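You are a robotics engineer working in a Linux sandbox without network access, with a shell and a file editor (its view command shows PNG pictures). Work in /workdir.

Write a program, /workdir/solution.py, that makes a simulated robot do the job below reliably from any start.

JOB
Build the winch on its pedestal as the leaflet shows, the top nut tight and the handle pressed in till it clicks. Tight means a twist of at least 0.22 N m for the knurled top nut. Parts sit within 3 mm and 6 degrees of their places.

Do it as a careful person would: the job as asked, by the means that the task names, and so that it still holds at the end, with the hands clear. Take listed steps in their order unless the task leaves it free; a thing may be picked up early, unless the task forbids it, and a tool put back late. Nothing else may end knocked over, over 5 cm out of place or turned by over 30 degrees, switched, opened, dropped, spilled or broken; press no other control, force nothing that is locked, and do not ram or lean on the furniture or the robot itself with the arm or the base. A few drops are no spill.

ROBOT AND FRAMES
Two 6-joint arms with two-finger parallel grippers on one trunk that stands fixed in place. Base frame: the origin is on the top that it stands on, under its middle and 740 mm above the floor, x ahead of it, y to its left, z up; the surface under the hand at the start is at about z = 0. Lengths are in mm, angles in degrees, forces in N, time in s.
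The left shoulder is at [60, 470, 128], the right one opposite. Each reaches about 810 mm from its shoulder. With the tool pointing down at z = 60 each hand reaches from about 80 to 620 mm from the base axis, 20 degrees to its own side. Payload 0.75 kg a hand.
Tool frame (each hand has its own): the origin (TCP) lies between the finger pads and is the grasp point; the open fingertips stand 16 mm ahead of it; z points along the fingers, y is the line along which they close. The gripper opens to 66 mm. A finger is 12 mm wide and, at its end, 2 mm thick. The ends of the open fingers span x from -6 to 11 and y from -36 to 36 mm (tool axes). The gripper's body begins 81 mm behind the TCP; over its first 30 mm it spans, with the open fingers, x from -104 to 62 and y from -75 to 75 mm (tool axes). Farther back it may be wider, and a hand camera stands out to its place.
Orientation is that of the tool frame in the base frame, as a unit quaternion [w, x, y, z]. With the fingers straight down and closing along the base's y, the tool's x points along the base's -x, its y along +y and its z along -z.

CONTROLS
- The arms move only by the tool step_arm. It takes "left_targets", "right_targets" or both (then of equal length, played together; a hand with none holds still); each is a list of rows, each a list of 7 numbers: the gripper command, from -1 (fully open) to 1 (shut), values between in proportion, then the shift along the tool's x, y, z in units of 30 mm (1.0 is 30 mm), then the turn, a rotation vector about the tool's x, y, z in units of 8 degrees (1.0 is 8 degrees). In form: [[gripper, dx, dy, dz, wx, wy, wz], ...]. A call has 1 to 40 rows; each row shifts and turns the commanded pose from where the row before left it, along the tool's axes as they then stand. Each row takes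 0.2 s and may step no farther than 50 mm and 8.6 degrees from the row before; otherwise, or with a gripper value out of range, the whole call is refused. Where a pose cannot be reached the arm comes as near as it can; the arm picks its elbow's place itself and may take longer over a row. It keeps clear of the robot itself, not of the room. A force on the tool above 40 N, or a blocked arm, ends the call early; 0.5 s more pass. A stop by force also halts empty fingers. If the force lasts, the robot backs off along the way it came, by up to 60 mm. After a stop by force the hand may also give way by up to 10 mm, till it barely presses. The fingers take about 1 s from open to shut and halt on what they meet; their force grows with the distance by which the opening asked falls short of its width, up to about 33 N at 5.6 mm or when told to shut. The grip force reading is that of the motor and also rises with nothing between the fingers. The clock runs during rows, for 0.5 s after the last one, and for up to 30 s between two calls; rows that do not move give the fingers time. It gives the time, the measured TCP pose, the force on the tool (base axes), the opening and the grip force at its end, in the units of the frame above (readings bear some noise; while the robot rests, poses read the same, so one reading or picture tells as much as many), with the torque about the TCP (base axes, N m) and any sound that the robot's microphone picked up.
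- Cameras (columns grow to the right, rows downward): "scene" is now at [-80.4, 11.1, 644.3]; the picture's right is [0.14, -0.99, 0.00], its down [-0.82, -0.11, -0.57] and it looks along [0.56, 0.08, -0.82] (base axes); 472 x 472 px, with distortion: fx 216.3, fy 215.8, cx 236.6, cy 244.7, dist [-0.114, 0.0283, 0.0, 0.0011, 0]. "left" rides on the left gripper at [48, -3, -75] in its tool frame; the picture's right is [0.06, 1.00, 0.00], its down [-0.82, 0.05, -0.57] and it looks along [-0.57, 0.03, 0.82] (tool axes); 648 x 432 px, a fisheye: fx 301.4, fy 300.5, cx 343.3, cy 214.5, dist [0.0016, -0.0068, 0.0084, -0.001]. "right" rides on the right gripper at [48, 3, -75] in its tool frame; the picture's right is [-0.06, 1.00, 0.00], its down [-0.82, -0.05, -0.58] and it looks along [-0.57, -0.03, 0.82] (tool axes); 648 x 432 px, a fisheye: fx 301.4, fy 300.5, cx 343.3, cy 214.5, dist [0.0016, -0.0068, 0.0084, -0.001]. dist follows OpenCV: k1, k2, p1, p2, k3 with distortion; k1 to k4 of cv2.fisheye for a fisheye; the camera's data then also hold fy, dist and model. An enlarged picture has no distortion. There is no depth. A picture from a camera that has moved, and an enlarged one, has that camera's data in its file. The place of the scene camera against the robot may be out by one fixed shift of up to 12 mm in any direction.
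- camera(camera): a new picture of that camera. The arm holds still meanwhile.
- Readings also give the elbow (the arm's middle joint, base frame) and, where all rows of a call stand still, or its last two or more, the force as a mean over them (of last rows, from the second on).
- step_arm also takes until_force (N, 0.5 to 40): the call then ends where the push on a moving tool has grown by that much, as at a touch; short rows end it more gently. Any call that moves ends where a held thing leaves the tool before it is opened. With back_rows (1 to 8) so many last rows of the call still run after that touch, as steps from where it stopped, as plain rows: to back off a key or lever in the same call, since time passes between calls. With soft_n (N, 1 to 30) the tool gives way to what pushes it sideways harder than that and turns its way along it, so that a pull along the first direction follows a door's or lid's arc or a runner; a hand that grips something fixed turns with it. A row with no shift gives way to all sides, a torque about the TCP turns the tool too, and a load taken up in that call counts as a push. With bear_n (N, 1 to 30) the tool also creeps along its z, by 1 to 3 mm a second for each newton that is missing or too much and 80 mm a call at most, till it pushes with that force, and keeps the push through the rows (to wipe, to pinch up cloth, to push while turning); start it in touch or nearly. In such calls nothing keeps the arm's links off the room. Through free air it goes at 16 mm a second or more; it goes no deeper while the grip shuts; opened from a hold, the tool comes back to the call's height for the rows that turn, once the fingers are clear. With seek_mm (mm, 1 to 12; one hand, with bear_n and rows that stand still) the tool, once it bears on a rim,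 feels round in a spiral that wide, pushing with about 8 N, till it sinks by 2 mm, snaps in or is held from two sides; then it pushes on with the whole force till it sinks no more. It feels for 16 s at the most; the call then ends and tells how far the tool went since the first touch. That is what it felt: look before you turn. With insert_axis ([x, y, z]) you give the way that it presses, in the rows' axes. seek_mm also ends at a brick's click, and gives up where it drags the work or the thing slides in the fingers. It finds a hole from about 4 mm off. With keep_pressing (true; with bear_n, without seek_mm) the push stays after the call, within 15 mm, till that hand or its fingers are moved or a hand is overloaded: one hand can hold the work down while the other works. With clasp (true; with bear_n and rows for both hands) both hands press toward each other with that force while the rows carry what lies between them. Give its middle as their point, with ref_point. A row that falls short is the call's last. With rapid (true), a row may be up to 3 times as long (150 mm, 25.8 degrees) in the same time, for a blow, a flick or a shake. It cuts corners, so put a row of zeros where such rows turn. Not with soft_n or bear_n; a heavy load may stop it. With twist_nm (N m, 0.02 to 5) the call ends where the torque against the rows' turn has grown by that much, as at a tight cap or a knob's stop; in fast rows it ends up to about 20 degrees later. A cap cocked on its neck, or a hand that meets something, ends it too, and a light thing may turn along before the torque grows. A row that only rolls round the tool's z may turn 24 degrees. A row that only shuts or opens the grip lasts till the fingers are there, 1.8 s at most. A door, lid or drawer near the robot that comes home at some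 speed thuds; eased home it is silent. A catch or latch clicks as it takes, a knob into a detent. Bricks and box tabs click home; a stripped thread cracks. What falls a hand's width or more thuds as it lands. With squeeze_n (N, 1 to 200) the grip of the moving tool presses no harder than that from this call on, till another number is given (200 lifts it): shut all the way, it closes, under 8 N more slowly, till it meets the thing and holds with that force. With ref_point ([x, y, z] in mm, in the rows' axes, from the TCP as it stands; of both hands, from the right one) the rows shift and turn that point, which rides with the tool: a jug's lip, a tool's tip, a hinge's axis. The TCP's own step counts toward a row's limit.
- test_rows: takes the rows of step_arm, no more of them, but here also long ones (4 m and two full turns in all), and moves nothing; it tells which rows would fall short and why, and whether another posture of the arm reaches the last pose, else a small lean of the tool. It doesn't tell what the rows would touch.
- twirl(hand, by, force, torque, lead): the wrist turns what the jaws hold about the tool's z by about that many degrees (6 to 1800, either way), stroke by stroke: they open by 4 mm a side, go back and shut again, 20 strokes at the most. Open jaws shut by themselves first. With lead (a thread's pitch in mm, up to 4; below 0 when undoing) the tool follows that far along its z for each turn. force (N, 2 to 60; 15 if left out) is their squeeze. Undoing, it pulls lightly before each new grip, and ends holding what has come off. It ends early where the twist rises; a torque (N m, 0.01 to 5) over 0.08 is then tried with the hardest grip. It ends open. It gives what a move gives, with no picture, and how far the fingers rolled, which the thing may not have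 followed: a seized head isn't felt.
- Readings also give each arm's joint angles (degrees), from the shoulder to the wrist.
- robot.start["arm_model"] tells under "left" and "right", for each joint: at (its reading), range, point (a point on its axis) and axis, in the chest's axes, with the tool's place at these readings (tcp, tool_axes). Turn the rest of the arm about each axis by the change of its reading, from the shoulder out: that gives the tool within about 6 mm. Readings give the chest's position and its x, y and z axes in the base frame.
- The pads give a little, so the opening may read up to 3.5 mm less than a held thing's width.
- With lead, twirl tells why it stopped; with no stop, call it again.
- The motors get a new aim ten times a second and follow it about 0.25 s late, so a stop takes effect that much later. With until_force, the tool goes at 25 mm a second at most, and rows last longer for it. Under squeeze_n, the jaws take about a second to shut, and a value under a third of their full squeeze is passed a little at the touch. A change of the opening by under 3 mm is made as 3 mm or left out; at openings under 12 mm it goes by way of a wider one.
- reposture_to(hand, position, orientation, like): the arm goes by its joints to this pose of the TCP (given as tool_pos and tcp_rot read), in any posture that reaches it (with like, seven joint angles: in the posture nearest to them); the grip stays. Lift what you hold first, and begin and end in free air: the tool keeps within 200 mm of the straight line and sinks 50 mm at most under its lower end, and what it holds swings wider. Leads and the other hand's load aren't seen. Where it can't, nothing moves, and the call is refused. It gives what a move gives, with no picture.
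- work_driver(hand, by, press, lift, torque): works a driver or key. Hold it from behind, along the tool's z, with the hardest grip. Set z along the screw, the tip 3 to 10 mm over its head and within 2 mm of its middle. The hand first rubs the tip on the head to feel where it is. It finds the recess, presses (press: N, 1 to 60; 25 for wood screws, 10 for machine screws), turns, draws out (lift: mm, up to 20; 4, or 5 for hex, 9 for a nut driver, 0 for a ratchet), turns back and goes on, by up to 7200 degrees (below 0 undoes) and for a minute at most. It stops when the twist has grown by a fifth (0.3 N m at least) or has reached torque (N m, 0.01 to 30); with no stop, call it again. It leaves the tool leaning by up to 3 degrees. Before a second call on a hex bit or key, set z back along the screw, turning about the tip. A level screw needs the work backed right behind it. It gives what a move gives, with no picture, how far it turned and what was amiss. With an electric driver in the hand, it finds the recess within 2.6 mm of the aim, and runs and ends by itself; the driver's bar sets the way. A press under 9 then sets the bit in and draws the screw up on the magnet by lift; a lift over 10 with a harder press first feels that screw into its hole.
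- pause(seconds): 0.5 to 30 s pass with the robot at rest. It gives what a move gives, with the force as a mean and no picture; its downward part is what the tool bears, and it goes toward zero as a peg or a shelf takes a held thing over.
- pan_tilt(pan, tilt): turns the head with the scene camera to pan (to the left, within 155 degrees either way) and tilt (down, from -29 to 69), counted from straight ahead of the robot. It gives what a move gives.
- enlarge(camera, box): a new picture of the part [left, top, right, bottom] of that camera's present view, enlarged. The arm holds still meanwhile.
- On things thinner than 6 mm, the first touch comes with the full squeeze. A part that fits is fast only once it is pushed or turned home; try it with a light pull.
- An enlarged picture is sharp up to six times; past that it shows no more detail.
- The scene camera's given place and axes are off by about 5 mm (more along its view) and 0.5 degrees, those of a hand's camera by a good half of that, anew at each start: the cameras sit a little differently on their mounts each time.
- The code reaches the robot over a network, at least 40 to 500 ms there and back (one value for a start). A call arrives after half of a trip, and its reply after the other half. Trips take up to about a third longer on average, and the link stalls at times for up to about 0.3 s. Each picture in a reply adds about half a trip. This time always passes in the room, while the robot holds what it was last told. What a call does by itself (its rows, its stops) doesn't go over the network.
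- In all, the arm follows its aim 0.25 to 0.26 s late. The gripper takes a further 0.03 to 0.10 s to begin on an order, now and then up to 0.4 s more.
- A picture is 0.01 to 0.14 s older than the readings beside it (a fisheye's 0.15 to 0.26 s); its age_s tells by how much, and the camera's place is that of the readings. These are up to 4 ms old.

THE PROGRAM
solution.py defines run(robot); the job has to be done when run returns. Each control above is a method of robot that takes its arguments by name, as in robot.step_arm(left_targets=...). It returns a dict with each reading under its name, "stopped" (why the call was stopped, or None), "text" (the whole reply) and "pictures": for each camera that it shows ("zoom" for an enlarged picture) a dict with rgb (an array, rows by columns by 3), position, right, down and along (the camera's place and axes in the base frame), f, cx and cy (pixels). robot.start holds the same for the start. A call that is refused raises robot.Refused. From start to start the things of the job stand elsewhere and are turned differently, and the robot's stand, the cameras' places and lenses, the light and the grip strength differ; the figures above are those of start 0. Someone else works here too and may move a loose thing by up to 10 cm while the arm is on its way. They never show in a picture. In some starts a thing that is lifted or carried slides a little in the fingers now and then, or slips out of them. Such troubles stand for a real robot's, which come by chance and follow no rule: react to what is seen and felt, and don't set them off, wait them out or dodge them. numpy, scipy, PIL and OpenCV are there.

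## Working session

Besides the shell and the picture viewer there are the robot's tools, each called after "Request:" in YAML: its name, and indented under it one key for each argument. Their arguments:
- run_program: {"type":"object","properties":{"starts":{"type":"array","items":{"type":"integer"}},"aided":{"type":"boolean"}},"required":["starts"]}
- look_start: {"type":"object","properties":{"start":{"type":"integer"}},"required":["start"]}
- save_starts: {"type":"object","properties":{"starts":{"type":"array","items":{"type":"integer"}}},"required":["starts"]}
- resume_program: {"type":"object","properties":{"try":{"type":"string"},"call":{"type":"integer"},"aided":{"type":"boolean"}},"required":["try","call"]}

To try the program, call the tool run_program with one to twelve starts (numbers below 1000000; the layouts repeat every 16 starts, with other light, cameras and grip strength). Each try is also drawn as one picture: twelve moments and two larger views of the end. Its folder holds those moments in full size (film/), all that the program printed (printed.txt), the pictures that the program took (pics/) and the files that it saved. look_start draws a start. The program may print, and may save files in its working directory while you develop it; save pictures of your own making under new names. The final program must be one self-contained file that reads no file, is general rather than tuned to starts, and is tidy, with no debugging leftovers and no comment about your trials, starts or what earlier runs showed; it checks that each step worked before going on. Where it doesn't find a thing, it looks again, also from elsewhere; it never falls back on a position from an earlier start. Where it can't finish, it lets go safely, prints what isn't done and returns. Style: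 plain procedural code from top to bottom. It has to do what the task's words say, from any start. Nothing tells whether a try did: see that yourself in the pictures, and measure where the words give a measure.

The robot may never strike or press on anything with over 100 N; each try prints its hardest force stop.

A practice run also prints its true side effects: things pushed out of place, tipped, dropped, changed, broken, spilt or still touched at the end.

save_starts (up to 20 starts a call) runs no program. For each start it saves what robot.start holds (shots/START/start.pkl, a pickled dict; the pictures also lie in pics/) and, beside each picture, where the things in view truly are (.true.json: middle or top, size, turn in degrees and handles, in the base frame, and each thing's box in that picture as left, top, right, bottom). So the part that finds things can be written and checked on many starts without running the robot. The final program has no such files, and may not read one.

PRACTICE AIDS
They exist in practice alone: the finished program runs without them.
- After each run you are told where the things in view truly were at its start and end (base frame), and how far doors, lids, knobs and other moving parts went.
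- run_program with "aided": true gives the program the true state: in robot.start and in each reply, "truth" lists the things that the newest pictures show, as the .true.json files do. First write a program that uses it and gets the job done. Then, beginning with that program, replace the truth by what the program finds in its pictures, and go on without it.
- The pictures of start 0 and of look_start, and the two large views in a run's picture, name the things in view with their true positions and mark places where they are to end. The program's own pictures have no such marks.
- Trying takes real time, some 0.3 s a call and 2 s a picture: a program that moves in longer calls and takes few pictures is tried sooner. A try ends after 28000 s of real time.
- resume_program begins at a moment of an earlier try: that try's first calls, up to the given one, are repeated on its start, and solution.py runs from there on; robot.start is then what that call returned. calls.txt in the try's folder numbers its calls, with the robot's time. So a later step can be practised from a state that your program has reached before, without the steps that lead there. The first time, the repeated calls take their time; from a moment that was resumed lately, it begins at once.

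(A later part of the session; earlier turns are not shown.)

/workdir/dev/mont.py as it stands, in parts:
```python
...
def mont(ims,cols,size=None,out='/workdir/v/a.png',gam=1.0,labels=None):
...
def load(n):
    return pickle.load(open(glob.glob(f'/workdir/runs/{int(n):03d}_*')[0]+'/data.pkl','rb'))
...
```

```bash
cd /workdir; cat > dev/views.py <<'E'
import pickle,glob,numpy as np
def vdir(n): return sorted(glob.glob(f'/workdir/runs/02[567]_start{n}'))[-1]
def view(n): return pickle.load(open(vdir(n)+'/view.pkl','rb'))
def truth(n): return pickle.load(open(vdir(n)+'/truth.pkl','rb'))
PED={0:(380,100),1:(330,50),2:(330,-50),3:(380,0),4:(380,200),5:(380,0),6:(330,50),7:(330,150),8:(380,100),9:(280,100),10:(380,100),11:(330,150),12:(330,100),13:(330,50),14:(380,0),15:(380,0)}
E
grep -h pedestal runs/026*/log.txt runs/027*/log.txt | cut -c16-; python - <<'E'
import sys; sys.path.insert(0,'/workdir/dev')
from views import *; from mont import mont
mont([view(n)['rgb'][60:1200,60:1900] for n in (0,1,3,4,5,6,7,8)],2,900,gam=0.8,labels=(0,1,3,4,5,6,7,8))
mont([view(n)['rgb'][60:1200,60:1900] for n in (9,10,11,13,14,15)],2,900,gam=0.8,labels=(9,10,11,13,14,15),out='/workdir/v/b.png')
E
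```

```text
pedestal 380.0 110.0 [ 23.4 -18. ] [388.17  95.81   7.48  -0.12   0.33  -0.89] 0.87 326
pedestal 330.0 55.0 [ 20. -14.] [336.96  43.63   3.94  -0.49   0.48  -0.26] 0.89 346
pedestal 315.0 -30.0 [ 18. -16.] [322.83 -40.4    5.88  -0.08   0.8    0.47] 0.86 346
pedestal 365.0 10.0 [ 17.1 -13.3] [374.56   0.1    0.89  -0.15   0.57  -0.15] 0.89 346
pedestal 385.0 220.0 [19.   3.8] [379.75 207.19   3.69   0.41  -0.03  -0.19] 0.81 340
pedestal 370.0 -5.0 [-14. -20.] [379.47   3.56   5.65   0.22   0.31  -0.04] 0.82 346
pedestal 325.0 65.0 [ 18. -16.] [332.28  54.89   6.41  -0.07   0.59   0.17] 0.86 346
pedestal 380.0 120.0 [ 28. -16.] [379.38 102.53  16.67   0.24  -0.01  -0.03] 0.81 326
pedestal 320.0 155.0 [ -6. -22.] [331.41 158.6    6.18   0.16   0.24   0.05] 0.88 335
pedestal 305.0 45.0 [-14. -16.] [315.13  53.35   1.86  -0.2    0.8    0.09] 0.95 346
pedestal 370.0 5.0 [ 22.8 -15.2] [381.53  -8.64   0.16  -0.52   0.46   0.44] 0.9 346
pedestal 365.0 10.0 [ 20. -16.] [373.4   -1.75   5.29  -0.15  -0.05  -0.01] 0.79 346
pedestal 320.0 165.0 [ 24. -20.] [332.26 152.08   2.43  -0.11   0.88  -0.09] 0.9 334
pedestal 385.0 115.0 [23.4 -7.2] [386.53  99.86   6.02  -0.25   0.45   0.01] 0.91 326
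```

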